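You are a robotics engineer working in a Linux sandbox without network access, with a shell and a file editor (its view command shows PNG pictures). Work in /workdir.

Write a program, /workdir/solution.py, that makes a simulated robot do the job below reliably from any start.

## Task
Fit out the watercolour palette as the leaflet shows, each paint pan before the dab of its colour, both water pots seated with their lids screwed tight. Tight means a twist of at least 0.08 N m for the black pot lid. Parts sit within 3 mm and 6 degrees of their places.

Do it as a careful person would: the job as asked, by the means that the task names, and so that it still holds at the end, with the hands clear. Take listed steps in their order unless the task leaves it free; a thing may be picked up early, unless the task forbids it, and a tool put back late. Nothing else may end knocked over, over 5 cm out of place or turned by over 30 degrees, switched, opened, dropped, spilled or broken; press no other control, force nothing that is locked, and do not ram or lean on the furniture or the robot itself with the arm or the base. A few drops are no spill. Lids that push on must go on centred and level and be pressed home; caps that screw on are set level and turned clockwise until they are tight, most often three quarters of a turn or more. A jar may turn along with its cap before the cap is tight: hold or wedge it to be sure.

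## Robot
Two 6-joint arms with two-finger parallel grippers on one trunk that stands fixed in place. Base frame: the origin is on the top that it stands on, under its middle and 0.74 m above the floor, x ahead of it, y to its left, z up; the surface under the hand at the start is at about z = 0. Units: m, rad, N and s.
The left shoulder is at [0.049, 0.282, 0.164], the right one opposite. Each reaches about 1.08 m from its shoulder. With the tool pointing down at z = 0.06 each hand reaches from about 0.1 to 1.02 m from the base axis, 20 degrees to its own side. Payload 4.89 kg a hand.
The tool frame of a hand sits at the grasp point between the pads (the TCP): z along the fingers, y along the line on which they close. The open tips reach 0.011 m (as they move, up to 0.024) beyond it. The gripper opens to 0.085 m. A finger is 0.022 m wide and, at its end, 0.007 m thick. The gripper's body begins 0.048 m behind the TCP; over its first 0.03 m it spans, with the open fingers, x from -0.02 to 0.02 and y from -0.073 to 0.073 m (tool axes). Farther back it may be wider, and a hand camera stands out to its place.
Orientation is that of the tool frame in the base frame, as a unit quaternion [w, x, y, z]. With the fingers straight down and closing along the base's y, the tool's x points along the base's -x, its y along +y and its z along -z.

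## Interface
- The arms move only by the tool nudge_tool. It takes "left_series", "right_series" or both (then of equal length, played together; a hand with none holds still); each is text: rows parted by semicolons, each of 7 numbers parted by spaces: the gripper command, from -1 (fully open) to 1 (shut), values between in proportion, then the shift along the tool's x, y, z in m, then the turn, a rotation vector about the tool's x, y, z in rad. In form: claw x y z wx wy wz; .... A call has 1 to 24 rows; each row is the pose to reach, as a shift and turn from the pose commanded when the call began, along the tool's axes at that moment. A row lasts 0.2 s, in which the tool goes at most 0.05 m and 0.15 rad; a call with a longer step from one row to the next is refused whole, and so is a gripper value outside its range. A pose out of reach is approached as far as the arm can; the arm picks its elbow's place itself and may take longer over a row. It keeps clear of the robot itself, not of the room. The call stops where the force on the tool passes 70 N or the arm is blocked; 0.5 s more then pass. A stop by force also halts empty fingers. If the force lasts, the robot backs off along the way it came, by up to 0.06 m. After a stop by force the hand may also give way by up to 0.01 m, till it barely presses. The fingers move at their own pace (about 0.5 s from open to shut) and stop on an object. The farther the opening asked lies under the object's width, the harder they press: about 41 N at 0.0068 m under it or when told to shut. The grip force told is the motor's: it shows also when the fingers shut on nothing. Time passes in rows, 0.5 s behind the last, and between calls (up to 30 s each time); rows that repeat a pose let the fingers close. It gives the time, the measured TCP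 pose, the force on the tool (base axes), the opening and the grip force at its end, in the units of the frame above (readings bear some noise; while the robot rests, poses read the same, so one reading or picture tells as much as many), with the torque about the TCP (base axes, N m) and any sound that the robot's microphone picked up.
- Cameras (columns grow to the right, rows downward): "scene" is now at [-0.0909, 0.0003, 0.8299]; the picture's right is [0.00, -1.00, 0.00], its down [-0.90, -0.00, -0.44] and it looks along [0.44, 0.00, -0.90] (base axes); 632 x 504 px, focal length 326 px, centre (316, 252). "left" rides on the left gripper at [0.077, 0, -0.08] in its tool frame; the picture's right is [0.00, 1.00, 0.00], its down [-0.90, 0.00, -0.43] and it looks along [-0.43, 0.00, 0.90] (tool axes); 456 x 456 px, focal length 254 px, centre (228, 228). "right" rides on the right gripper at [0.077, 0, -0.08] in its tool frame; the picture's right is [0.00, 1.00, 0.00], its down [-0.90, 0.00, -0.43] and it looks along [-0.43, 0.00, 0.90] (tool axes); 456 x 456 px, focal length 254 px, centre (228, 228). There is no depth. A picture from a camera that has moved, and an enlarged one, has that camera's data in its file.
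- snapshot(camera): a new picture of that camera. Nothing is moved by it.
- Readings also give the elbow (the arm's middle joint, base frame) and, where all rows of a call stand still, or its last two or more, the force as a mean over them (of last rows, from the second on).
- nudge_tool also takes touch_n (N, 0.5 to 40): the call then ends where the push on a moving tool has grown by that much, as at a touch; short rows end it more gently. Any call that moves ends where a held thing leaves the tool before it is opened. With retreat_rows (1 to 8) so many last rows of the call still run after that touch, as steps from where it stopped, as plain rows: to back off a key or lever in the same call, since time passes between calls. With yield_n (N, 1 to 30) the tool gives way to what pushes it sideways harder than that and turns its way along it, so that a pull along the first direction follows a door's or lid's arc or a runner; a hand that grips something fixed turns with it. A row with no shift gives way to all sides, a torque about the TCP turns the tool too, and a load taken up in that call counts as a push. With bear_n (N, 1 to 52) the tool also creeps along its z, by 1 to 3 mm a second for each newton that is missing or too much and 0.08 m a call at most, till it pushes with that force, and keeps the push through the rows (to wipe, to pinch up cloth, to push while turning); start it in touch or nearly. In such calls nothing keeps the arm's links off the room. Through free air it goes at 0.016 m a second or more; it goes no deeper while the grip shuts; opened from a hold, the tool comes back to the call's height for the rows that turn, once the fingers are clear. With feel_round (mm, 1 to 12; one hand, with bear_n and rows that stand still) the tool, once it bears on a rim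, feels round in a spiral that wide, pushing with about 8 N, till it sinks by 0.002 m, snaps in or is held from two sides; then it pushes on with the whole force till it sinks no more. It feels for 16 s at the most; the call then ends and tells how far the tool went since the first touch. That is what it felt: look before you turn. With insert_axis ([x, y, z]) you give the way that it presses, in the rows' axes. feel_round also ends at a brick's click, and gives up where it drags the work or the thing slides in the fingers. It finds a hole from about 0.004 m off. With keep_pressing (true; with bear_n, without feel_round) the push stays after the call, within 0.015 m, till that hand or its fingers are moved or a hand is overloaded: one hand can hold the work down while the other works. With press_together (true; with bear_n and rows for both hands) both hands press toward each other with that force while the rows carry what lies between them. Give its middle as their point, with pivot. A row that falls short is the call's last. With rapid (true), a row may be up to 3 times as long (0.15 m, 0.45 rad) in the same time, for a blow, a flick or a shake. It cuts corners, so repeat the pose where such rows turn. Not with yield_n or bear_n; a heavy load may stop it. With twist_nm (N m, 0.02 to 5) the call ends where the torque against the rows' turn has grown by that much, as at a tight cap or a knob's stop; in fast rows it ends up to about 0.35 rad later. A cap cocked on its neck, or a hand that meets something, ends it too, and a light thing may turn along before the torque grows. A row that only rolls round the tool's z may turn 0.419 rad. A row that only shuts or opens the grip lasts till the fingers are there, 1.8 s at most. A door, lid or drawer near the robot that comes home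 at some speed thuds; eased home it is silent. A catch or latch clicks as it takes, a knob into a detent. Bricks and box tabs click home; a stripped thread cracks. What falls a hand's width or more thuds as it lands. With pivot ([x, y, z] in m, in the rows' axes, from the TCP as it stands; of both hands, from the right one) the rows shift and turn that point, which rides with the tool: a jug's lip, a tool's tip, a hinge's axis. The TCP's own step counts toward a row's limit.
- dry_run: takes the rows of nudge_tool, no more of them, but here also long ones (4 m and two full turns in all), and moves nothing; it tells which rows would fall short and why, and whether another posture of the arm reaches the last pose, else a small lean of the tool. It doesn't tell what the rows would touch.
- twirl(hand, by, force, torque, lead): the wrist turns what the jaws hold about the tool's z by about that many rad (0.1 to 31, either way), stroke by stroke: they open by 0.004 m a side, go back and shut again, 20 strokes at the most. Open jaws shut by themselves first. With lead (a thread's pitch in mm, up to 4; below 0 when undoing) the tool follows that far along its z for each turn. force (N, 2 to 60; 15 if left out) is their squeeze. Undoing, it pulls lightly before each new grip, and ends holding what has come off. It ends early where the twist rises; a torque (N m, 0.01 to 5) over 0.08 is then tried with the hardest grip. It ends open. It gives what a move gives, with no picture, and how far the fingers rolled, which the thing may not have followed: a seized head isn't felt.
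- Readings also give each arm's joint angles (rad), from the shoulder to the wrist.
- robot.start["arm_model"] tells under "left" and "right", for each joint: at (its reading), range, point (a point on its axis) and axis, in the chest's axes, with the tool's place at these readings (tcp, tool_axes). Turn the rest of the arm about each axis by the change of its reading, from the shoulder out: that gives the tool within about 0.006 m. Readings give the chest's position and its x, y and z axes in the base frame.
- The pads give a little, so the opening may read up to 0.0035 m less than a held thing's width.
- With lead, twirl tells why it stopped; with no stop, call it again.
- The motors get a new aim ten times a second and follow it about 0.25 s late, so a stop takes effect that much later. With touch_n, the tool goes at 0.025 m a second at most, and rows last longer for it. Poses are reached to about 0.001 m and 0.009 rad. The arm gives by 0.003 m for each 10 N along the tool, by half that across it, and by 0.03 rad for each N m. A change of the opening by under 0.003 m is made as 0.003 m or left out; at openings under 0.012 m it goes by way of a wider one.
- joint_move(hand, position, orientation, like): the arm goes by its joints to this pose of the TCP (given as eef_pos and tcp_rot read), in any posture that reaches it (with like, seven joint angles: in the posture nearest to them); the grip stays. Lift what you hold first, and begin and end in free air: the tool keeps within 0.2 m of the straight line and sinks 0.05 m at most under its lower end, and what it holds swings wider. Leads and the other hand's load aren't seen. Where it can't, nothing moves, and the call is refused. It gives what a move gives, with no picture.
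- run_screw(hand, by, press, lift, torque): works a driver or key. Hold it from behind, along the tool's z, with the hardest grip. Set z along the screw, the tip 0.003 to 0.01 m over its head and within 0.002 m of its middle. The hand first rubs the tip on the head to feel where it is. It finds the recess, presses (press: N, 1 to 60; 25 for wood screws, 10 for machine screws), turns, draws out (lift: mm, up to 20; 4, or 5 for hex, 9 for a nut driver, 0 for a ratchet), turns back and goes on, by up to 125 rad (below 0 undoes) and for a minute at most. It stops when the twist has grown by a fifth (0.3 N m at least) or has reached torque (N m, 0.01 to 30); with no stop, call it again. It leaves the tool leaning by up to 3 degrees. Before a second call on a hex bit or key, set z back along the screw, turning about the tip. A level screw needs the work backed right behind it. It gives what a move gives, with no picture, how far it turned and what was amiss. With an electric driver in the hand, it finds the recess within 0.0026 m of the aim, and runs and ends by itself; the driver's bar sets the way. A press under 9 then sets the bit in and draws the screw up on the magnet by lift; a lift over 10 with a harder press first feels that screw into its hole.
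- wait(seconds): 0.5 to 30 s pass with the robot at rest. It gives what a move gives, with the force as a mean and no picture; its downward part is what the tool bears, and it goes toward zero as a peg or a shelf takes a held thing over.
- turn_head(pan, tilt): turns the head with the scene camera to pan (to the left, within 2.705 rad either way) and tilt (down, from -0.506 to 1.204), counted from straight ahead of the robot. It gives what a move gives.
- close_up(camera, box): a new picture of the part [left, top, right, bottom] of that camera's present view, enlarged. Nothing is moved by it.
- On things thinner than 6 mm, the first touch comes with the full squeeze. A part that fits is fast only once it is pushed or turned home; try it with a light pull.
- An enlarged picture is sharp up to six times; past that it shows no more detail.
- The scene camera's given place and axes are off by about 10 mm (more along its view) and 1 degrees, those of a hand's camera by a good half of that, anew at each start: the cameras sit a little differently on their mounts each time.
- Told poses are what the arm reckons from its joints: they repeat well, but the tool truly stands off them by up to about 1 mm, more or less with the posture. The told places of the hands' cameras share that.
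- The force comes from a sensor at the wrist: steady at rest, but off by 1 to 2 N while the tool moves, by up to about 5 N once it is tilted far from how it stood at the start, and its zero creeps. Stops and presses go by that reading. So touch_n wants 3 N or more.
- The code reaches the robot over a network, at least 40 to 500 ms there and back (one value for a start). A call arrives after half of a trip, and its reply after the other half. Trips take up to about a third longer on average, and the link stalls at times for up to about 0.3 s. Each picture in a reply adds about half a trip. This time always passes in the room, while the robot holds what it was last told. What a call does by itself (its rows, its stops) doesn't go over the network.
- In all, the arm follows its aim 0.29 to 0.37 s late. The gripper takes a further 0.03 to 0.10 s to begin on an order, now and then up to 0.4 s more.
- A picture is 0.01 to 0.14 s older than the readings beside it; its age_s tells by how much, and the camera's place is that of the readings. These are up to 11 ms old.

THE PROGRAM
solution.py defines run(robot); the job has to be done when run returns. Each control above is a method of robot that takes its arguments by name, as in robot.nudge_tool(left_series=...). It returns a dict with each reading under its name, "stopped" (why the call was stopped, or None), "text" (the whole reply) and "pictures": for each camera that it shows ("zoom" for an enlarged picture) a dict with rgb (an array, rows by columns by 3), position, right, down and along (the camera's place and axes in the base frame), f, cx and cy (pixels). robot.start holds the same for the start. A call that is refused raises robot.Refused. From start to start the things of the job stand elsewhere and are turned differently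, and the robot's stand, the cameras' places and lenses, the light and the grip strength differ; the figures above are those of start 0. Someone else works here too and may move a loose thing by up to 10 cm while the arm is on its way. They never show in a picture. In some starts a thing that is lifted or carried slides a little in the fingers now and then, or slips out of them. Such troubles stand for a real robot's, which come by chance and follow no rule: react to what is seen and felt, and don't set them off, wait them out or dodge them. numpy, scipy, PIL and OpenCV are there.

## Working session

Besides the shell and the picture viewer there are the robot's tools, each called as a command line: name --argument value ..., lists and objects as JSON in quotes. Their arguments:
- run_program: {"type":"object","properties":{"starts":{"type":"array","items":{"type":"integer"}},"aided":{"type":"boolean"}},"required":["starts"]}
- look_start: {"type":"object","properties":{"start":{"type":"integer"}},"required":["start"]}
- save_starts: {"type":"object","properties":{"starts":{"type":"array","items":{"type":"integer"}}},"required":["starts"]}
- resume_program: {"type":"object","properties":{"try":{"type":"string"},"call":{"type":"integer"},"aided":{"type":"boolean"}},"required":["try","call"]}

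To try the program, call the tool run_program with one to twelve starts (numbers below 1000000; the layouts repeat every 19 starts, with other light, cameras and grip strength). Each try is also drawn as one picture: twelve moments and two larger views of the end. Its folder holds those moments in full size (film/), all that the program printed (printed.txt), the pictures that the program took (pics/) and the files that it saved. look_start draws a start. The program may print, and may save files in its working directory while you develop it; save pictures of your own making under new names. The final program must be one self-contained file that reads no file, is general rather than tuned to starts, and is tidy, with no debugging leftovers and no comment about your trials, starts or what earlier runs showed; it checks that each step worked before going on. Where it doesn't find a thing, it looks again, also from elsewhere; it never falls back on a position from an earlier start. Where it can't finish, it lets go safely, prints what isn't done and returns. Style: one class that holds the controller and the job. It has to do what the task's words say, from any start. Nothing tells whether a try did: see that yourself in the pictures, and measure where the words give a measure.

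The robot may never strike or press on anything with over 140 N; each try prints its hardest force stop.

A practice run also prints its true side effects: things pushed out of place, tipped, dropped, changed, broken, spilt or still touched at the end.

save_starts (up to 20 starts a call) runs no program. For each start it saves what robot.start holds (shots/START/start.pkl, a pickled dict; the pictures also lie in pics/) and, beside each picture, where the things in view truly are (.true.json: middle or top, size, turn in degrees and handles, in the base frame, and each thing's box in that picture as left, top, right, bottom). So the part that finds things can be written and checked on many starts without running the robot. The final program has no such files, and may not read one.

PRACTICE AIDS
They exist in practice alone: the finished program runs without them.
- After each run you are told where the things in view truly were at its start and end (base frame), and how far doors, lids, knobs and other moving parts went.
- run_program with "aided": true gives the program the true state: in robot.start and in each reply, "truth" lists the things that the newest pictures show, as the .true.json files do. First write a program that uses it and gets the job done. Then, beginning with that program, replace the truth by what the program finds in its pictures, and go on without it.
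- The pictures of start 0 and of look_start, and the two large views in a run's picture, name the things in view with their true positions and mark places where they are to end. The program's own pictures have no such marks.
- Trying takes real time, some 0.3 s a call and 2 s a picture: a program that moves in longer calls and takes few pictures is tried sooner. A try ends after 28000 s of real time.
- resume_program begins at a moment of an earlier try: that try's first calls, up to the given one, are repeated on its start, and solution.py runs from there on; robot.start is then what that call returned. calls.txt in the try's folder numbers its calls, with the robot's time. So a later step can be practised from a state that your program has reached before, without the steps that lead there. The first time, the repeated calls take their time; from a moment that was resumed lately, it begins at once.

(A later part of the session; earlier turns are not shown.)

```bash
cd /workdir; ls runs/014_start0; cat runs/014_start0/printed.txt | cut -c1-220
```

```text
calls.txt
film
film.png
pics
printed.txt
rec.pkl
solution.py
    7 #5 find_palette 0.92
   30 #21 calibrate left 4
   51 #40 calibrate right 4
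   66 #61 STOCK [ 0.35 -0.33  0.01] r0.22 views 3 cpu 11 gone [] new 7 [] missing {'pan': 12, 'dish': 1}
   92 #84 STOCK [0.34 0.3  0.01] r0.22 views 3 cpu 6 gone [] new 12 ['pan@[193 437  15] tilt 28 ag 0.98 ev 0.40', 'pan@[512 404  10] tilt 90 ag 0.87 ev 0.19'] missing {'dish': 1}
   92 #84 PLAN paint pan 1 try 1 pan@[512 404  10] tilt 90 left cost 1.43 w 0.032 lean 60/13 STAGE [0.52 0.4  0.01] tilt 17
  105 #88   again ag 0.99 d[-0.16  0.2  -0.13] r[ 0.1 -0.2  0.2]
  116 #95   held ag [0.89 0.9  0.89 0.88] d[-1.58 -0.01  1.09] r[-0.1  0.5 -0.1]
  122 #98   press d[-0.39 -0.19 -1.54] r[ 0.2 -0.2 -0. ] F [0.1 0.5 1.1] calls 3
  126 #102   again ag 0.97 d[-1.9  -0.07 -0.22] r[-0.   0.1 -0.2]
  126 #102 PLAN paint pan 1 try 2 pan@[353 373  16] tilt 1 left cost 0.91 w 0.032 lean 1/0 
  131 #106   again ag 0.94 d[ 0.39  0.97 -0.41] r[-0.   0.3 -0.1]
  141 #113   held ag [0.67 0.73 0.75 0.67] d[-1.34 -0.1   2.11] r[-0.  -0.  -0.1]
  141 #114   palette ag 0.89 n 438 d[-0.92  0.97  0.  ] r[0. 0. 0.]
  148 #118   press FAILED d[ 0.5  -0.36  2.26] r[-0.2 -0.   0.2] F [ 1.2 -0.6  0.6] calls 4
  150 #119 PLAN paint pan 1 try 3 pan@[353 374  16] tilt 1 left cost 0.01 w 0.032 lean 1/0 
  152 #123   held ag [0.65 0.66 0.6  0.64] d[-0.03  0.05  0.17] r[-0.2  0.2  0.1]
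  152 #124   palette ag 0.88 n 442 d[ 0.22 -0.2   0.  ] r[ 0.  0. -0.]
  158 #127   press d[ 0.81  0.04 -1.8 ] r[ 0.  -0.6  0. ] F [2.8 0.1 0.7] calls 3
  162 #131   again ag 0.99 d[-0.52 -0.   -0.17] r[-0.   0.5 -0.1]
  162 #131 PLAN paint pan 2 try 1 pan@[454 185  17] tilt 0 left cost 0.91 w 0.032 lean 0/0 
  166 #135   again ag 0.95 d[ 0.21  0.75 -0.4 ] r[-0.2  0.3  0.3]
  176 #142   held ag [0.69 0.58 0.58 0.6 ] d[-0.48 -0.16  0.73] r[ 0.  -0.4 -0.3]
  176 #143   palette ag 0.84 n 458 d[-0.06  0.08  0.  ] r[ 0.  0. -0.]
  182 #146   press d[ 0.4  -0.33 -0.67] r[ 0.1 -0.1 -0.2] F [-0.5  0.2  1.3] calls 3
  186 #150   again ag 0.99 d[-0.29  0.02 -0.3 ] r[-0.1  0.5 -0.4]
  186 #150 PLAN paint pan 3 try 1 pan@[280 208  17] tilt 0 left cost 0.91 w 0.032 lean 0/0 
  190 #154   again ag 0.95 d[ 0.36  0.62 -0.49] r[-0.   0.1  0.2]
  200 #161   held ag [0.75 0.78 0.62 0.67] d[-0.46 -0.12  1.2 ] r[-0.1  0.2 -0.1]
  200 #162   palette ag 0.83 n 448 d[-0.08 -0.02  0.  ] r[0. 0. 0.]
  206 #165   press d[ 0.6  -0.02 -0.83] r[0.2 0.  0.3] F [ 1.2 -1.   1.4] calls 3
  210 #169   again ag 0.99 d[-0.43  0.33 -0.32] r[-0.   0.6  0.1]
  210 #169 PLAN paint pan 4 try 1 pan@[425 275  17] tilt 0 left cost 0.91 w 0.032 lean 0/0 
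  214 #173   again ag 0.93 d[ 0.09  0.62 -0.2 ] r[-0.3  0.8 -0.1]
  225 #180   held ag [0.77 0.75 0.76 0.73] d[-1.07 -0.06  1.47] r[ 0.   0.  -0.2]
  225 #181   palette ag 0.76 n 396 d[-0.07  0.01  0.  ] r[ 0.   0.  -0.1]
  230 #184   press d[ 1.11  0.18 -1.5 ] r[-0.2 -0.1  0.2] F [ 0.1 -0.3  0.8] calls 3
  234 #188   again ag 0.99 d[-0.28  0.41 -0.27] r[-0.   0.5  0.1]
  234 #188 PLAN paint pan 5 try 1 pan@[245 386  16] tilt 1 left cost 1.24 w 0.032 lean 10/10 
  241 #193   again ag 0.94 d[ 0.7   0.49 -0.37] r[ 0.1  0.3 -0.3]
  251 #200   held ag [0.85 0.79 0.71 0.79] d[-0.47  0.03  0.4 ] r[-0.5  0.3  0.6]
  251 #201   palette ag 0.84 n 365 d[ 0.04 -0.04  0.  ] r[0. 0. 0.]
  257 #204   press d[ 0.43  0.27 -0.95] r[-0.2 -0.1 -0. ] F [ 0.8 -0.6  1.3] calls 3
  261 #208   again ag 0.99 d[-0.29  0.35 -0.34] r[-0.1  0.4 -0.2]
  261 #208 PLAN paint pan 6 try 1 pan@[330 220  17] tilt 0 left cost 0.92 w 0.032 lean 0/0 
  265 #212   again ag 0.95 d[ 0.45  0.92 -0.44] r[-0.3  0.5 -0.3]
  275 #219   held ag [0.85 0.85 0.85 0.84] d[-0.89 -0.07  1.33] r[ 0.1 -0.4 -0.2]
  275 #220   palette ag 0.77 n 361 d[ 0.28 -0.02  0.  ] r[ 0.  0. -0.]
  282 #224   press d[ 0.52 -0.53  1.73] r[-0.4  0.  -0. ] F [0.4 0.  0.7] calls 4
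  286 #228   again ag 0.99 d[-0.28  0.39 -0.26] r[-0.1  0.4  0.1]
  286 #228 PLAN paint pan 7 try 1 pan@[390 203  17] tilt 0 left cost 0.91 w 0.032 lean 0/0 
  290 #232   again ag 0.95 d[ 0.27  0.77 -0.33] r[-0.3  0.3 -0.2]
  300 #239   held ag [0.75 0.75 0.71 0.75] d[-1.63 -0.02  1.89] r[-0.  -0.1 -0.1]
  300 #240   palette ag 0.93 n 316 d[-0.19  0.07  0.  ] r[0. 0. 0.]
  306 #243   press d[ 0.64 -0.22 -1.42] r[ 0.3 -0.3  0.1] F [0.7 0.  1.4] calls 3
  310 #247   again ag 0.99 d[-0.44  0.37 -0.23] r[-0.1  0.3  0. ]
  310 #247 PLAN paint pan 8 try 1 pan@[193 221  17] tilt 0 left cost 0.90 w 0.032 lean 0/0 
  315 #251   again ag 0.96 d[ 0.6   0.39 -0.42] r[ 0.  -0.   0.3]
  324 #258   held ag [0.72 0.73 0.74 0.7 ] d[-0.51 -0.07  1.23] r[-0.  -0.4 -0.1]
  324 #259   palette ag 0.91 n 349 d[-0.22 -0.22  0.  ] r[0. 0. 0.]
  330 #262   press d[ 0.75  0.1  -0.77] r[ 0.1 -0.1 -0.3] F [0.9 0.2 1.1] calls 3
  334 #266   again ag 0.99 d[ 0.03  0.62 -0.23] r[ 0.1  0.2 -0.5]
  334 #266 PLAN paint pan 9 try 1 pan@[516 403   7] tilt 0 left cost 0.90 w 0.032 lean 0/0 
  339 #270   again ag 0.93 d[-0.82  0.12 -0.19] r[ 0.1  0.3 -0.1]
  350 #277   held ag [0.77 0.79 0.78 0.74] d[-0.55 -0.05  0.71] r[-0.1 -0.2 -0.1]
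  350 #278   palette ag 0.90 n 352 d[0.05 0.09 0.  ] r[ 0.  0. -0.]
  357 #282   press d[ 0.89 -0.54 -1.24] r[ 0.1 -0.1  0. ] F [1.1 0.  0.3] calls 4
  361 #286   again ag 0.99 d[-0.25 -0.18 -0.26] r[0.  0.4 0.1]
  361 #286 PLAN paint pan 10 try 1 pan@[356 423  16] tilt 1 left cost 0.91 w 0.032 lean 1/0 
  366 #290   again ag 0.94 d[ 0.4   1.31 -0.49] r[-0.1  0.3 -0.1]
  377 #297   held ag [0.82 0.79 0.8  0.75] d[-0.04 -0.09  0.33] r[-0.5 -0.2  0.3]
  377 #298   palette ag 0.89 n 355 d[ 0.11 -0.03  0.  ] r[ 0.  0. -0.]
  382 #301   press d[ 0.54  0.05 -1.06] r[ 0.2 -0.2 -0.1] F [ 0.3 -0.3  1.2] calls 3
  386 #305   again ag 0.99 d[-0.19  0.47 -0.22] r[ 0.1  0.3 -0.1]
  386 #305 PLAN paint pan 11 try 1 pan@[199 316  16] tilt 0 left cost 1.40 w 0.032 lean 30/30 STAGE [0.31 0.25 0.02] tilt 0
  392 #309   again FAILED ag 0.99 d[0. 0. 0.] r[0. 0. 0.]
  406 #330   palette ag 0.00 n 0 d[0. 0. 0.] r[0. 0. 0.]
  406 #330 STOCK [0.2  0.32 0.01] r0.13 views 3 cpu 2 gone [] new 0 [] missing {'dish': 1}
  406 #330   pick FAILED
  406 #330 PLAN paint pan 11 try 2 pan@[199 316  16] tilt 0 left cost 1.40 w 0.032 lean 30/30 STAGE [0.31 0.25 0.02] tilt 0
  415 #334   again ag 0.99 d[-0.19  0.24 -0.38] r[ 0.2 -0.1  0. ]
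  427 #341   held ag [0.96 0.87 0.93 0.91] d[-0.16 -0.    1.26] r[ 0.1 -0.3 -0.1]
  433 #344   press d[ 0.05  0.02 -1.88] r[0.2 0.4 0.1] F [-0.7 -0.5  2.7] calls 3
  437 #348   again ag 0.99 d[-0.37  0.45 -0.52] r[0.1 0.3 0. ]
  437 #348 PLAN paint pan 11 try 3 pan@[308 253  16] tilt 0 left cost 0.91 w 0.032 lean 0/0 
  440 #352   again ag 0.89 d[ 0.43  0.02 -0.2 ] r[ 0.  -0.1 -0. ]
  450 #359   held ag [0.86 0.85 0.87 0.73] d[-0.23 -0.14  0.04] r[ 0.  -0.3 -0.3]
  450 #360   palette ag 0.90 n 361 d[0.01 0.03 0.  ] r[ 0.  0. -0.]
  456 #363   press d[ 0.73 -0.22 -0.77] r[ 0.2  0.4 -0.2] F [ 0.2 -0.9  1.2] calls 3
  460 #367   again ag 0.99 d[-0.21  0.26 -0.19] r[-0.   0.3 -0.6]
  460 #367 PLAN paint pan 12 try 1 pan@[193 437  14] tilt 28 left cost 1.30 w 0.032 lean 28/0 
  460 #370   go FAILED left [0.18 0.46 0.08] [-0.   -0.47 -0.88]
  460 #370   pick FAILED
  460 #370 PLAN paint pan 12 try 2 pan@[193 437  14] tilt 28 left cost 1.51 w 0.032 lean 28/0 
  460 #373   go FAILED left [0.18 0.46 0.08] [-0.   -0.47 -0.88]
  460 #373   pick FAILED
  460 #373 PLAN paint pan 12 try 3 pan@[193 437  14] tilt 28 left cost 1.89 w 0.032 lean 43/20 
  460 #376   go FAILED left [0.19 0.46 0.08] [-0.27 -0.63 -0.73]
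  460 #376   pick FAILED
  460 #376 PLAN paint pan 12 try 4 pan@[193 437  14] tilt 28 left cost 1.96 w 0.032 lean 43/20 
  460 #379   go FAILED left [0.19 0.46 0.08] [-0.27 -0.63 -0.73]
  460 #379   pick FAILED
  460 #379 PLAN paint pan 12 try 5 pan@[193 437  14] tilt 28 left cost 2.13 w 0.021 lean 17/20 STAGE [0.36 0.46 0.01] tilt 0
  460 #382   go FAILED left [0.21 0.45 0.08] [-0.21 -0.2  -0.96]
  460 #382   pick FAILED
  460 #382 PLAN paint pan 12 try 6 pan@[193 437  14] tilt 28 left cost 2.16 w 0.021 lean 17/20 STAGE [0.36 0.46 0.01] tilt 0
  460 #385   go FAILED left [0.21 0.45 0.08] [-0.21 -0.2  -0.96]
  460 #385   pick FAILED
  460 #385 PLAN paint pan 12 try 7 pan@[193 437  14] tilt 28 left cost 2.39 w 0.021 lean 24/40 STAGE [0.36 0.46 0.01] tilt 0
  469 #389   again ag 0.97 d[-0.25 -0.82 -0.23] r[-0.1 -0.1  0.9]
  480 #396   held ag [0.95 0.81 0.82 0.76] d[-0.27 -0.13  0.19] r[-0.2 -0.2  0.1]
  487 #399   press d[ 0.51  0.24 -1.89] r[ 0.  -0.2 -0.3] F [0.2 0.  1. ] calls 3
  492 #404   again ag 1.00 d[-0.03  0.64 -0.49] r[ 0.1  0.1 -0.3]
  492 #404 PLAN paint pan 12 try 8 pan@[358 463   7] tilt 0 left cost 0.93 w 0.032 lean 0/0 
  497 #408   again ag 0.96 d[-0.29  0.86 -0.4 ] r[-0.2 -0.2 -0.2]
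  509 #415   held ag [0.89 0.86 0.78 0.72] d[ 0.83 -0.14  0.18] r[-0.1 -0.4 -0.1]
  509 #416   palette ag 0.86 n 394 d[0.12 0.11 0.  ] r[0. 0. 0.]
  515 #419   press d[ 0.26 -0.18 -0.81] r[ 0.1 -0.   0.2] F [0.5 0.1 0.9] calls 3
  519 #423   again ag 0.99 d[-0.23 -0.02 -0.22] r[-0.   0.4  0.2]
  519 #423 PLAN water pot 1 try 1 pot@[ 474 -239   28] tilt 1 right cost 0.99 w 0.036 lean 1/0 
  527 #429   again ag 0.85 d[-0.04  0.4  -0.33] r[-0.2 -0.1  0.2]
  537 #436   held ag [0.65 0.66 0.67 0.68] d[ 0.66 -0.71 -0.37] r[ 0.2 -0.  -0. ]
  537 #437   palette ag 0.70 n 171 d[ 0.54 -1.05  0.  ] r[ 0.   0.  -0.1]
  544 #441   press d[-0.3  -0.24  0.34] r[ 0.  -0.1 -0.2] F [ 0.2 -0.3  1.7] calls 4
  548 #445   again ag 0.84 d[ 0.15 -0.11 -0.19] r[-0.  -0.2 -0.4]
  548 #445 PLAN water pot 2 try 1 pot@[ 473 -312   28] tilt 1 right cost 0.99 w 0.036 lean 1/0 
  554 #450   again ag 0.88 d[-0.11  0.57 -0.44] r[-0.4 -0.3  0.1]
  565 #457   held ag [0.58 0.58 0.39 0.46] d[ 0.05 -0.81  0.22] r[ 0.3  1.1 -0.1]
  565 #458   palette ag 0.95 n 172 d[0.62 0.24 0.  ] r[ 0.  0. -0.]
  571 #461   press d[ 0.19  0.68 -0.85] r[0.3 0.2 0.1] F [0.2 1.  1. ] calls 3
  575 #465   again ag 0.79 d[ 0.41 -0.61 -0.24] r[ 0.   0.  -0.2]
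  575 #465 PLAN lid of water pot 1 try 1 lid@[ 337 -227   17] tilt 2 right cost 0.52 w 0.037 lean 2/0 
  580 #469   again ag 0.92 d[-1.3   0.49 -0.  ] r[ 0.3 -0.1  0. ]
  590 #476   held ag [0.84 0.78 0.76 0.83] d[ 0.45 -0.62  0.51] r[0.3 3.8 0. ]
  590 #477   palette ag 0.91 n 100 d[-0.46 -0.21  0.  ] r[0.  0.  0.1]
  596 #481   press d[-0.17 -0.47  0.99] r[ 0.  -0.1  0.4] F [ 0.  -0.5  1.5] calls 4
  600 #485   again ag 0.92 d[-0.22  0.05  0.37] r[ 0.5 -0.5 -0. ]
  662 #510   STOP stopped in row 18 (right hand): the torque grew by the amount asked; the commanded pose is now the measured one
  671 #517   tighten True zero -0.02 [-0.09, -0.02, 0.07, 0.07, 0.09, 0.11, 0.11, 0.14]
  674 #519   screw [(67.8, [-0.9, 2.9, 3.3], 0.0), (66.8, [-3.2, 3.6, 3.1], 0.0), (65.9, [-4.5, 2.6, 6.2], -0.01), (65.0, [-1.6, 1.0, 1.1], -0.09)]
  674 #519 PLAN lid of water pot 2 try 1 lid@[ 334 -310   17] tilt 2 right cost 0.52 w 0.037 lean 2/0 
  677 #523   again ag 0.92 d[-0.81  0.04  0.07] r[0.2 0.  0. ]
  687 #530   held ag [0.7  0.83 0.8  0.87] d[ 1.72 -0.71  0.36] r[-0.   1.3 -0. ]
  687 #531   palette ag 0.81 n 224 d[0.23 0.21 0.  ] r[ 0.   0.  -0.1]
  694 #535   press d[ 0.38 -0.08  0.39] r[-0.1 -0.2 -0.1] F [0.  0.4 0.9] calls 4
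  698 #539   again ag 0.93 d[-0.18 -0.15  0.48] r[ 0.6 -0.6 -0. ]
  760 #564   STOP stopped in row 17 (right hand): the torque grew by the amount asked; the commanded pose is now the measured one
  770 #572   tighten True zero -0.02 [-0.09, -0.01, 0.06, 0.07, 0.09, 0.11, 0.09, 0.11, 0.12]
  772 #574   screw [(67.9, [-3.8, 2.4, 3.4], 0.02), (66.7, [-0.9, 0.7, 3.5], 0.0), (65.7, [-2.8, -0.6, 4.1], -0.01), (64.7, [-1.4, 0.4, 1.2], -0.09)]
  772 #574 PLAN red brush try 1 brush@[ 238 -316   23] tilt 0 right cost 0.08 w 0.012 lean 10/10 
  777 #578   again ag 0.98 d[ 0.78  0.21 -0.19] r[-0.3 -0.   0. ]
  795 #601   palette ag 0.93 n 312 d[-0.23 -0.01  0.  ] r[0.  0.  0.1]
  795 #601 STOCK [ 0.24 -0.32  0.01] r0.19 views 3 cpu 2 gone [] new 2 ['brush@[ 238 -316   22] tilt 0 ag 0.97 ev 0.43', 'dish@[ 365 -454   18] tilt 0 ag 0.91 ev 0.38'] missing {}
  795 #601   pick FAILED
  795 #601 PLAN red brush try 2 brush@[ 238 -316   22] tilt 0 right cost 0.13 w 0.012 lean 14/14 
  803 #605   again ag 0.98 d[ 0.24  0.14 -0.06] r[-0.1  0.   0.2]
  814 #612   held ag [0.77 0.82 0.75 0.79] d[-4.26 -0.41  6.6 ] r[-0.  -3.8  0.2]
  814 #613   palette ag 0.96 n 115 d[0.08 0.   0.  ] r[ 0.  0. -0.]
  814 #613 PLAN red brush try 3 brush@[ 239 -316   22] tilt 1 right cost 0.07 w 0.012 lean 15/15 
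  817 #617   held ag [0.7  0.7  0.88 0.79] d[ 3.02 -0.4  -4.93] r[ 0.   2.4 -0.2]
  817 #618   palette ag 0.91 n 147 d[-0.31 -0.03  0.  ] r[0. 0. 0.]
  817 #618 PLAN red brush try 4 brush@[ 239 -316   22] tilt 1 right cost 0.07 w 0.012 lean 14/14 
  820 #622   held ag [0.89 0.89 0.88 0.74] d[ 0.13 -0.12 -0.21] r[ 0.   0.1 -0.2]
  820 #623   palette ag 0.92 n 126 d[ 0.04 -0.08  0.  ] r[ 0.  0. -0.]
  825 #626   press d[-0.01 -0.07 -2.13] r[ 0.  -0.1 -0. ] F [0.5 1.3 1.5] calls 3
  829 #630   again ag 0.95 d[-0.66 -0.49 -0.18] r[-0.   0.5  0.3]
  829 #630 PLAN blue brush try 1 brush@[ 288 -331   23] tilt 1 right cost 0.04 w 0.012 lean 1/0 
  834 #634   again ag 0.97 d[0.91 0.35 0.01] r[0.  0.  0.1]
  845 #641   held ag [0.85 0.55 0.71 0.56] d[-0.79 -0.98  0.79] r[-0.   0.2 -0.2]
  845 #642   palette ag 0.89 n 104 d[0.01 0.14 0.  ] r[ 0.   0.  -0.1]
  850 #645   press d[ 0.2   0.15 -0.59] r[-0.2  0.1 -0.2] F [ 0.1 -0.1  1. ] calls 3
  854 #649   again ag 0.97 d[ 0.19 -0.1  -0.01] r[-0.   0.4 -0.1]
  854 #649 PLAN mixing dish 1 try 1 dish@[ 365 -454   18] tilt 0 right cost 0.65 w 0.05 lean 0/0 
  860 #653   again ag 0.81 d[0.09 0.63 0.03] r[ 0.4 -0.  -0. ]
  870 #660   held ag [0.61 0.61 0.48 0.45] d[ 0.95 -0.85 -0.99] r[ 0.2  0.4 -0. ]
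  870 #661   palette ag 0.91 n 154 d[ 0.2 -0.   0. ] r[0.  0.  0.1]
  878 #665   press d[-0.41 -0.58  1.19] r[ 0.2 -0.3  0.1] F [0.5 0.3 1.3] calls 4
  882 #669   again ag 0.86 d[-0.13 -0.21 -0.25] r[-0.3  0.4  0. ]
  882 #669 PLAN mixing dish 2 try 1 dish@[ 490 -451   18] tilt 0 right cost 0.65 w 0.05 lean 0/0 
  887 #673   again ag 0.78 d[0.34 0.3  0.16] r[ 0.3  0.  -0. ]
  899 #680   held ag [0.56 0.55 0.43 0.46] d[ 1.34 -0.94 -0.43] r[0.2 0.9 0. ]
  899 #681   palette ag 0.92 n 65 d[0. 0. 0.] r[0. 0. 0.]
  905 #684   press d[-0.35  0.02  0.12] r[-0.  -0.2 -0.1] F [0.2 0.5 0.9] calls 3
  909 #688   again ag 0.78 d[-0.32  0.   -0.18] r[-0.5  0.3 -0. ]
  922 #709   palette ag 0.91 n 1301 d[-0.18 -0.18  0.  ] r[ 0.  0. -0.]
  922 #709 STOCK [ 0.3  -0.02  0.01] r0.18 views 3 cpu 1 gone [] new 0 [] missing {}
The palette is fitted out.
cpu 49 tries [4, 2, 2, 2, 2, 2, 2, 2, 2, 2, 4, 9, 2, 2, 2, 2, 5, 2, 2, 2]
```

```bash
cd /workdir; cat dev/off.py dev/v.py dev/ed.py; ls dev; ls shots | head -50; ls /tmp/*.pkl
```

```text
"""offline helpers: build the class from src, load recorded runs"""
import glob, json, pickle, os, sys, time
import numpy as np, cv2
from PIL import Image
np.set_printoptions(suppress=True, precision=4, linewidth=200)
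_src = ''.join(open(f).read() for f in sorted(glob.glob('/workdir/src/*.py')))
open('/tmp/sol_off.py','w').write(_src)
exec(compile(_src, '/tmp/sol_off.py', 'exec'), globals())
class Fake:
    class Refused(Exception): pass
    def __init__(s, start): s.start = start
def load(run):
    d = pickle.load(open(f'{run}/rec.pkl','rb'))
    job = PaletteJob(Fake(d['start']))
    return d, job
def pic(path):
    j = json.load(open(path.replace('.png','.json')))
    j['rgb'] = np.array(Image.open(path).convert('RGB'))
    return j
def draw(job, view, items, scale=1):
    im = np.clip(view.image,0,255).astype(np.uint8).copy()
    if scale != 1: im = cv2.resize(im, None, fx=scale, fy=scale, interpolation=cv2.INTER_CUBIC)
    for model, pose, col in items:
        e, px, al = job.edges_in_sight(view, posed(model, pose))
        for p in px: cv2.circle(im, tuple(((p+0.5)*scale-0.5).round().astype(int).tolist()), 1, col, -1)
    return im
def show(im, path='/tmp/v.png'):
    Image.fromarray(im).save(path)
RUNS = {s: (glob.glob(f'/workdir/runs/010_start{s}') or glob.glob(f'/workdir/runs/009_start{s}') or glob.glob(f'/workdir/runs/008_start{s}'))[0] for s in range(19)}
def truth_of(d):
    out = []
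    for r in [d['start']] + [r for _,_,r in d['log'] if isinstance(r, dict)]:
        for t in r.get('truth', []):
            if ('board' in t['name'] or 'leaflet' in t['name']): continue
            if not any(o['name']==t['name'] and np.linalg.norm(np.subtract(o['centre'], t['centre']))<0.01 for o in out): out.append(t)
    return out
def survey(s):
    d, job = load(RUNS[s])
    job.palette, job.mats, job.leaflet, job.correction = d['palette'], d['mats'], d['leaflet'], d['correction']
    views = {}
    for hand in SIDE:
        views[hand] = []
        for v in d['views'][hand]:
            v = dict(v); im = cv2.imdecode(v.pop('rgb'), 1).astype(np.float32)
            n = im.shape[0]//2
            def jj(a, b, ax):
                g = np.median((a.take(-3, ax)+1)/(b.take(2, ax)+1)); m=(1+g)/2
                return np.concatenate([a/m, b*g/m], ax).astype(np.float32)
            im = jj(jj(im[:n,:n], im[:n,n:], 1), jj(im[n:,:n], im[n:,n:], 1), 0)
            view = SimpleNamespace(**v, image=im, fields={}, clear=np.ones(im.shape[:2], np.float32))
            views[hand].append(job.hide_fingers(view))
    return job, views, truth_of(d)
def dbg_views(run):
    d, job = load(run); out=[]
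    for v in d['dbg']:
        v = dict(v); im = cv2.imdecode(v.pop('rgb'), 1).astype(np.float32); cl = cv2.imdecode(v.pop('clear'), 0).astype(np.float32)
        out.append(SimpleNamespace(**v, image=im, clear=cl, fields={}))
    for k in ('mats','palette','leaflet','correction'): setattr(job, k, d.get(k))
    return d, job, out
def sheet(ims, cols, size=456):
    ims=[cv2.resize(im,(size,size),interpolation=cv2.INTER_AREA) for im in ims]
    while len(ims)%cols: ims.append(ims[0]*0)
    show(np.vstack([np.hstack(ims[i:i+cols]) for i in range(0,len(ims),cols)]))
# usage: v.py run cols size [call numbers or tags]
exec(open('/workdir/dev/off.py').read())
d, job, vs = dbg_views(sys.argv[1]); sel=sys.argv[4:]
ims=[]
for v in vs:
    if not sel or str(v.call) in sel or v.tag in sel:
        im = draw(job, v, [(job.models[k][::2], p, (0,255,0)) for k,p in v.items or []])
        im[(v.clear<0.5)&((np.indices(v.clear.shape).sum(0)%8)==0)] = (255,0,255)
        cv2.putText(im, f'{v.call} {v.tag}', (5,20), 0, 0.7, (255,255,0), 2); ims.append(im)
sheet(ims, int(sys.argv[2]), int(sys.argv[3]))
def sub(path, old, new, count=1):
    path = '/workdir/src/' + path
    s = open(path).read()
    assert old in s, (path, old)
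    open(path, 'w').write(s.replace(old, new, count))
ba.py
base.py
build.sh
c1.py
c2.py
d1.py
dbg.py
e1.py
e2.py
e3.py
ed.py
k1.py
l1.py
m1.py
m2.py
m3.py
off.py
p1.py
p2.py
p3.py
rec.py
s1.py
s2.py
s3.py
s4.py
s5.py
s6.py
s7.py
s8.py
s9.py
show.py
t1.py
v.py
vis0.py
x1.py
x2.py
0
1
10
11
12
13
14
15
16
17
18
2
3
4
5
6
7
8
9
/tmp/TD.pkl
/tmp/found0.pkl
/tmp/found1.pkl
/tmp/found10.pkl
/tmp/found11.pkl
/tmp/found12.pkl
/tmp/found13.pkl
/tmp/found14.pkl
/tmp/found15.pkl
/tmp/found16.pkl
/tmp/found17.pkl
/tmp/found18.pkl
/tmp/found2.pkl
/tmp/found3.pkl
/tmp/found4.pkl
/tmp/found5.pkl
/tmp/found6.pkl
/tmp/found7.pkl
/tmp/found8.pkl
/tmp/found9.pkl
/tmp/scal.pkl
/tmp/x0.pkl
```

```bash
cd /workdir; for s in 1 3 5 13 15; do echo "== $s"; grep -nE "FAILED|STOP|SOUND|STOCK|confirm|NONE|Not done|fitted|tries" runs/014_start$s/printed.txt | cut -c1-200 | awk '{k=$0; sub(/^[0-9]+: *[0-9]+ #[0-9]+ /,"",k); if(k!=p) print; p=k}' | grep -v "pick FAILED" | grep -v "torque grew" | head -60; done
```

```text
== 1
4:   83 #62 STOCK [ 0.33 -0.33  0.01] r0.22 views 3 cpu 8 gone [] new 8 ['dish@[ 498 -398   15] tilt 17 ag 0.93 ev 0.40', 'dish@[ 358 -463   17] tilt 22 ag 0.88 ev 0.36'] missing {'pan': 12}
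5:  115 #85 STOCK [0.35 0.29 0.01] r0.22 views 3 cpu 6 gone [] new 12 ['pan@[406 143  11] tilt 89 ag 0.89 ev 0.18', 'pan@[427 434  12] tilt 35 ag 0.96 ev 0.41'] missing {}
24:  236 #148   STOP stopped in row 4 (left hand): the held thing left the tool; the commanded pose is now the measured one
25:  236 #148   holds FAILED 0.032 0.02 at [489.1 411.5  83.8]
26:  251 #159   STOP stopped in row 7 (left hand): the arm was blocked (hand on something outside); the commanded pose is now the measured one
27:  251 #159   go FAILED left [0.63 0.4  0.19] [-0.52  0.04 -0.85]
29:  263 #173 STOCK [0.49 0.41 0.01] r0.13 views 3 cpu 1 gone [] new 1 ['pan@[489 412  17] tilt 0 ag 0.97 ev 0.40'] missing {}
38:  304 #197   go FAILED left [0.24 0.43 0.09] [-0.08 -0.34 -0.94]
43:  334 #224 STOCK [0.24 0.42 0.01] r0.13 views 3 cpu 1 gone [] new 1 ['pan@[238 424  17] tilt 0 ag 0.97 ev 0.38'] missing {}
46:  334 #227   go FAILED left [0.24 0.42 0.08] [-0.16  0.04 -0.99]
49:  334 #230   go FAILED left [0.24 0.43 0.08] [-0.16 -0.62 -0.77]
84:  528 #342   press FAILED d[0.24 0.7  2.24] r[ 0.2 -0.2  0.3] F [0.1 0.8 0.7] calls 5
108:  652 #418   go FAILED left [0.43 0.45 0.08] [ 0.01 -0.57 -0.82]
185: 1194 #728 STOCK [ 0.32 -0.01  0.01] r0.18 views 3 cpu 1 gone [] new 0 [] missing {}
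186:The palette is fitted out.
187:cpu 45 tries [4, 3, 7, 2, 2, 2, 4, 2, 2, 3, 2, 2, 2, 2, 2, 2, 2, 2, 2, 2]
== 3
4:   63 #62 STOCK [ 0.33 -0.32  0.01] r0.22 views 3 cpu 7 gone [] new 8 ['dish@[ 487 -420   15] tilt 17 ag 0.91 ev 0.38', 'dish@[ 356 -458   16] tilt 18 ag 0.89 ev 0.36', 'lid@[ 261 -185   15] tilt 23
5:   84 #85 STOCK [0.35 0.29 0.01] r0.22 views 3 cpu 7 gone [] new 12 ['pan@[449 433  14] tilt 22 ag 0.95 ev 0.37', 'pan@[517 306  11] tilt 27 ag 0.94 ev 0.40', 'pan@[344 437  12] tilt 30 ag 0.97 ev 0
20:  150 #130   STOP fell short
22:  163 #152 STOCK [0.19 0.22 0.01] r0.13 views 3 cpu 2 gone [] new 1 ['pan@[192 223  12] tilt 33 ag 0.98 ev 0.42'] missing {}
135:  765 #569   STOP fell short
137:  779 #591 STOCK [ 0.26 -0.33  0.01] r0.19 views 3 cpu 5 gone [] new 1 ['brush@[ 263 -325   23] tilt 0 ag 0.95 ev 0.41'] missing {}
149:  832 #626   press FAILED d[-0.51 -0.28  2.28] r[0.3 0.2 0.4] F [-0.7 -1.   1.6] calls 4
164:  901 #676   press FAILED d[-0.19 -0.14  2.41] r[ 0.1 -0.3  0.1] F [-0.8 -1.4  0.8] calls 4
168:  912 #686   press FAILED d[-0.22  0.19  2.42] r[-0.4 -0.2 -0. ] F [-0.4  0.  -0.3] calls 4
180:  970 #742 confirm pan@[484  11  25] tilt 16 paint pan 7 ag 0.97 n 309 d[-1.11 -0.15  2.13] r[ 0.  15.6 -0.1]
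181:  970 #742 STOCK [0.36 0.02 0.01] r0.18 views 3 cpu 1 gone [] new 0 [] missing {}
190:The palette is fitted out.
191:cpu 51 tries [2, 2, 4, 2, 2, 2, 5, 3, 2, 2, 2, 2, 2, 2, 2, 2, 2, 3, 4, 5]
== 5
4:   61 #60 STOCK [ 0.32 -0.35  0.01] r0.22 views 3 cpu 7 gone [] new 8 ['dish@[ 464 -438   17] tilt 21 ag 0.91 ev 0.39'] missing {'pan': 12}
5:   83 #84 STOCK [0.35 0.29 0.01] r0.22 views 3 cpu 7 gone [] new 12 ['pan@[194 431  12] tilt 33 ag 0.97 ev 0.41', 'pan@[526 402  10] tilt 90 ag 0.85 ev 0.18'] missing {}
8:  111 #94   STOP stopped in row 21 (left hand): the arm was blocked (hand on something outside); the commanded pose is now the measured one
9:  111 #94   go FAILED left [0.55 0.35 0.08] [-0.87  0.   -0.5 ]
24:  172 #142   press FAILED d[0.14 0.04 2.52] r[-0.1 -0.3 -0.2] F [-0.1 -1.7  0.5] calls 4
57:  319 #256   press FAILED d[ 0.6  -0.58  2.35] r[ 0.2  0.2 -0.1] F [ 0.4 -1.9  0.5] calls 5
67:  354 #286   press FAILED d[ 0.   -0.44  2.55] r[-0.2 -0.3  0.4] F [ 0.7 -0.8  0. ] calls 4
137:  774 #570   STOP fell short
139:  788 #593 STOCK [ 0.21 -0.32  0.01] r0.19 views 3 cpu 2 gone [] new 1 ['brush@[ 208 -323   23] tilt 0 ag 0.96 ev 0.42'] missing {}
150:  836 #640 STOCK [ 0.26 -0.35  0.01] r0.19 views 3 cpu 4 gone [] new 1 ['brush@[ 255 -345   23] tilt 0 ag 0.95 ev 0.41'] missing {}
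159:  865 #662   go FAILED right [ 0.21 -0.46  0.08] [-0.17  0.29 -0.94]
162:  865 #665   go FAILED right [ 0.21 -0.46  0.08] [-0.3   0.17 -0.94]
165:  865 #668   go FAILED right [ 0.21 -0.46  0.08] [-0.09  0.33 -0.94]
168:  865 #671   go FAILED right [ 0.21 -0.46  0.08] [-0.25  0.24 -0.94]
175:  894 #693   again FAILED ag 0.88 d[0. 0. 0.] r[0. 0. 0.]
177:  906 #714 STOCK [ 0.22 -0.07  0.01] r0.14 views 3 cpu 1 gone [] new 1 ['dish@[220 -70  24] tilt 0 ag 0.96 ev 0.37'] missing {}
185:  946 #756 STOCK [ 0.29 -0.02  0.01] r0.18 views 3 cpu 1 gone [] new 0 [] missing {}
186:The palette is fitted out.
187:cpu 47 tries [4, 3, 2, 2, 2, 4, 3, 2, 2, 2, 2, 2, 2, 2, 2, 2, 3, 3, 6, 2]
== 13
4:   60 #61 STOCK [ 0.33 -0.34  0.01] r0.22 views 3 cpu 12 gone [] new 8 ['lid@[ 209 -227   16] tilt 176 ag 0.94 ev 0.30'] missing {'pan': 12}
5:   85 #84 STOCK [0.35 0.29 0.01] r0.22 views 3 cpu 2 gone [] new 12 [] missing {}
10:  110 #101   press FAILED d[-0.16  0.15  2.37] r[ 0.1 -0.1  0. ] F [ 1.  -0.3  0.2] calls 5
14:  122 #112   press FAILED d[0.39 0.18 2.81] r[ 0.1 -0.1 -0.2] F [0.6 0.8 0.4] calls 5
51:  262 #231   go FAILED left [0.21 0.45 0.07] [ 0.11 -0.86 -0.49]
54:  268 #236   go FAILED right [0.21 0.42 0.07] [-0.08  0.76 -0.65]
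56:  268 #236 PLAN paint pan 7 try 3 pan@[208 434   8] tilt 1 NONE cpu 3.9
58:  282 #257 STOCK [0.21 0.43 0.01] r0.13 views 3 cpu 1 gone [] new 0 [] missing {}
60:  282 #260   go FAILED left [0.2  0.45 0.07] [ 0.11 -0.86 -0.49]
63:  288 #265   go FAILED right [0.21 0.42 0.07] [-0.09  0.75 -0.65]
65:  288 #265 PLAN paint pan 7 try 6 pan@[208 434   8] tilt 1 NONE cpu 3.8
67:  302 #286 STOCK [0.21 0.43 0.01] r0.13 views 3 cpu 1 gone [] new 0 [] missing {}
69:  302 #289   go FAILED left [0.2  0.45 0.07] [ 0.11 -0.86 -0.5 ]
72:  309 #294   go FAILED right [0.21 0.42 0.07] [-0.09  0.76 -0.64]
74:  309 #294 PLAN paint pan 7 try 9 pan@[207 434   8] tilt 0 NONE cpu 4.8
75:  321 #308   go FAILED left [0.21 0.45 0.23] [ 0.11 -0.1  -0.99]
77:  324 #315 STOCK [0.21 0.43 0.01] r0.13 views 3 cpu 1 gone [] new 0 [] missing {}
79:  324 #318   go FAILED left [0.2  0.45 0.07] [ 0.12 -0.86 -0.5 ]
82:  330 #323   go FAILED right [0.21 0.42 0.07] [-0.08  0.76 -0.64]
84:  330 #323 PLAN paint pan 7 try 12 pan@[208 434   8] tilt 1 NONE cpu 4.6
85:  342 #337   go FAILED left [0.21 0.41 0.23] [ 0.11  0.1  -0.99]
87:  345 #344 STOCK [0.21 0.43 0.01] r0.13 views 3 cpu 1 gone [] new 0 [] missing {}
89:  345 #347   go FAILED left [0.21 0.45 0.07] [ 0.11 -0.86 -0.49]
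92:  351 #352   go FAILED right [0.21 0.42 0.07] [-0.1   0.76 -0.65]
94:  351 #352 PLAN paint pan 7 try 15 pan@[207 434   8] tilt 0 NONE cpu 4.0
95:  359 #359   go FAILED left [0.19 0.47 0.24] [ 0.17 -0.17 -0.97]
97:  366 #373 STOCK [0.21 0.43 0.01] r0.13 views 3 cpu 1 gone [] new 0 [] missing {}
99:  366 #376   go FAILED left [0.21 0.45 0.07] [ 0.1  -0.86 -0.5 ]
102:  366 #379   go FAILED left [0.22 0.38 0.09] [-0.18 -0.01 -0.98]
105:  366 #382   go FAILED left [0.22 0.38 0.09] [-0.18 -0.01 -0.98]
110:  389 #410 STOCK [0.22 0.38 0.01] r0.13 views 3 cpu 1 gone [] new 1 ['pan@[222 384  17] tilt 1 ag 0.96 ev 0.37'] missing {}
114:  399 #415   STOP fell short
116:  412 #437 STOCK [0.22 0.38 0.01] r0.13 views 3 cpu 1 gone [] new 1 ['pan@[222 384  17] tilt 1 ag 0.96 ev 0.39'] missing {}
125:  446 #466   go FAILED left [ 0.36 -0.11  0.09] [ 0.  0. -1.]
135:  484 #495   press FAILED d[ 0.45 -0.35  2.98] r[ 0.1 -0.1  0. ] F [1.3 0.2 0.8] calls 4
149:  533 #536   STOP stopped in row 4 (left hand): the held thing left the tool; the commanded pose is now the measured one
150:  533 #536   holds FAILED 0.032 0.0199 at [445.2 305.4  84.3]
152:  545 #558 STOCK [0.45 0.31 0.01] r0.13 views 3 cpu 1 gone [] new 1 ['pan@[448 308  17] tilt 0 ag 0.92 ev 0.39'] missing {}
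190:  761 #703 PLAN lid of water pot 2 try 2 lid@[ 208 -227   16] tilt 176 NONE
192:  782 #729 STOCK [ 0.37 -0.26  0.01] r0.13 views 3 cpu 2 gone [] new 1 ['lid@[ 365 -259   27] tilt 90 ag 0.93 ev 0.35'] missing {}
216:  960 #851 STOCK [ 0.27 -0.35  0.01] r0.19 views 3 cpu 4 gone [] new 1 ['brush@[ 267 -348   23] tilt 0 ag 0.92 ev 0.38'] missing {}
237: 1056 #934 STOCK [ 0.38 -0.02  0.01] r0.18 views 3 cpu 1 gone [] new 0 [] missing {}
238:Not done: paint pan 7.
239:cpu 91 tries [4, 2, 2, 2, 2, 2, 16, 8, 3, 2, 3, 2, 2, 2, 2, 5, 2, 3, 2, 2]
== 15
4:   62 #60 STOCK [ 0.27 -0.23  0.01] r0.22 views 3 cpu 4 gone [] new 8 [] missing {'pan': 12}
5:   80 #83 STOCK [0.3  0.4  0.01] r0.22 views 3 cpu 9 gone [] new 12 ['pan@[460 517  15] tilt 26 ag 0.96 ev 0.43', 'pan@[462 412  14] tilt 24 ag 0.97 ev 0.41'] missing {}
10:  112 #100   press FAILED d[ 0.32 -0.15  2.85] r[-0.1 -0.1  0.2] F [ 0.7 -1.5  0.5] calls 5
14:  123 #110   press FAILED d[ 0.38 -0.02  2.68] r[ 0.3 -0.1 -0.1] F [ 0.5 -0.8 -0.5] calls 4
41:  233 #197   press FAILED d[-0.44 -0.07  2.88] r[-0.3 -0.2  0.2] F [-0.2  0.   1.1] calls 4
61:  301 #255   STOP fell short
63:  314 #277 STOCK [0.18 0.42 0.01] r0.13 views 3 cpu 1 gone [] new 1 ['pan@[177 416  17] tilt 0 ag 0.95 ev 0.41'] missing {}
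66:  314 #280   go FAILED left [0.19 0.41 0.08] [-0.37  0.33 -0.87]
69:  314 #283   go FAILED left [0.19 0.42 0.08] [-0.34 -0.37 -0.86]
72:  319 #285   STOP stopped in row 11 (left hand): the arm was blocked (arm near the robot's body); the commanded pose is now the measured one
73:  319 #285   go FAILED left [0.19 0.41 0.08] [-0.57  0.51 -0.64]
76:  319 #288   go FAILED left [0.19 0.43 0.08] [-0.23 -0.25 -0.94]
79:  319 #291   go FAILED left [0.19 0.43 0.08] [-0.52 -0.57 -0.64]
82:  325 #296   go FAILED right [0.18 0.41 0.09] [-0.26  0.23 -0.94]
85:  325 #299   go FAILED right [0.18 0.41 0.09] [-0.26  0.23 -0.94]
88:  325 #302   go FAILED right [0.18 0.41 0.08] [-0.48  0.43 -0.77]
91:  325 #305   go FAILED right [0.18 0.41 0.08] [-0.48  0.43 -0.77]
95:  346 #310   STOP fell short
96:  360 #330   go FAILED left [0.2  0.47 0.22] [-0.02 -0.25 -0.97]
98:  363 #337 STOCK [0.18 0.42 0.01] r0.13 views 3 cpu 1 gone [] new 1 ['pan@[177 416  17] tilt 1 ag 0.94 ev 0.37'] missing {}
100:  363 #337 PLAN paint pan 7 try 12 pan@[177 416  17] tilt 1 NONE cpu 4.2
101:  375 #351   go FAILED left [0.18 0.44 0.23] [ 0.11 -0.1  -0.99]
103:  378 #358 STOCK [0.18 0.42 0.01] r0.13 views 3 cpu 1 gone [] new 0 [] missing {}
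105:  378 #361   go FAILED left [0.18 0.41 0.08] [-0.36  0.34 -0.87]
108:  378 #364   go FAILED left [0.18 0.41 0.08] [-0.36  0.34 -0.87]
111:  378 #367   go FAILED left [0.18 0.42 0.08] [-0.33 -0.37 -0.87]
114:  384 #369   STOP stopped in row 12 (left hand): the arm was blocked (arm near the robot's body); the commanded pose is now the measured one
115:  384 #369   go FAILED left [0.18 0.41 0.08] [-0.56  0.52 -0.64]
129:  435 #408   press FAILED d[ 0.55 -0.19  2.42] r[-0.2  0.1 -0. ] F [ 1.6 -1.1  0.4] calls 4
142:  477 #444   go FAILED left [0.26 0.39 0.09] [-0.14 -0.11 -0.98]
198:  822 #668   STOP stopped in row 14 (right hand): the arm was blocked (forearm on something outside); the commanded pose is now the measured one
199:  822 #668   go FAILED right [ 0.15 -0.22  0.09] [-0. -0. -1.]
202:  824 #670   STOP stopped in row 5 (right hand): the arm was blocked; the commanded pose is now the measured one
203:  824 #670   go FAILED right [ 0.15 -0.22  0.09] [-0. -0. -1.]
206:  825 #672   STOP stopped in row 4 (right hand): the arm was blocked; the commanded pose is now the measured one
207:  825 #672   go FAILED right [ 0.17 -0.22  0.09] [-0.25  0.01 -0.97]
210:  828 #674   STOP stopped in row 5 (right hand): the arm was blocked (forearm on something outside); the commanded pose is now the measured one
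211:  828 #674   go FAILED right [ 0.17 -0.22  0.09] [-0.25  0.01 -0.97]
214:  830 #676   STOP stopped in row 5 (right hand): the arm was blocked (forearm on something outside); the commanded pose is now the measured one
215:  830 #676   go FAILED right [ 0.15 -0.21  0.08] [-0.01 -0.34 -0.94]
218:  832 #678   STOP stopped in row 5 (right hand): the arm was blocked (forearm on something outside); the commanded pose is now the measured one
219:  832 #678   go FAILED right [ 0.15 -0.21  0.08] [-0.01 -0.34 -0.94]
222:  835 #680   STOP stopped in row 4 (right hand): the arm was blocked (forearm on something outside); the commanded pose is now the measured one
223:  835 #680   go FAILED right [ 0.13 -0.21  0.09] [ 0.24 -0.19 -0.95]
226:  837 #682   STOP stopped in row 4 (right hand): the arm was blocked (forearm on something outside); the commanded pose is now the measured one
227:  837 #682   go FAILED right [ 0.13 -0.21  0.09] [ 0.24 -0.19 -0.95]
236:  862 #704   go FAILED right [ 0.2  -0.23  0.09] [ 0.  0. -1.]
239:  866 #706   STOP stopped in row 11 (right hand): the arm was blocked; the commanded pose is now the measured one
240:  866 #706   go FAILED right [ 0.2  -0.23  0.08] [ 0.  0. -1.]
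243:  866 #709   go FAILED right [ 0.22 -0.23  0.09] [-0.25  0.01 -0.97]
246:  868 #711   STOP stopped in row 4 (right hand): the arm was blocked; the commanded pose is now the measured one
247:  868 #711   go FAILED right [ 0.22 -0.23  0.09] [-0.25  0.01 -0.97]
250:  870 #713   STOP stopped in row 4 (right hand): the arm was blocked (forearm on something outside); the commanded pose is now the measured one
251:  870 #713   go FAILED right [ 0.2  -0.23  0.08] [-0.01 -0.34 -0.94]
254:  870 #716   go FAILED right [ 0.2  -0.23  0.08] [-0.01 -0.34 -0.94]
257:  870 #719   go FAILED right [ 0.18 -0.23  0.09] [ 0.24 -0.18 -0.95]
260:  872 #721   STOP stopped in row 3 (right hand): the arm was blocked (forearm on something outside); the commanded pose is now the measured one
261:  872 #721   go FAILED right [ 0.18 -0.23  0.09] [ 0.24 -0.18 -0.95]
264:  872 #724   go FAILED right [ 0.22 -0.24  0.08] [-0.22  0.35 -0.91]
273:  896 #746   go FAILED right [ 0.36 -0.31  0.08] [ 0.  0. -1.]
```

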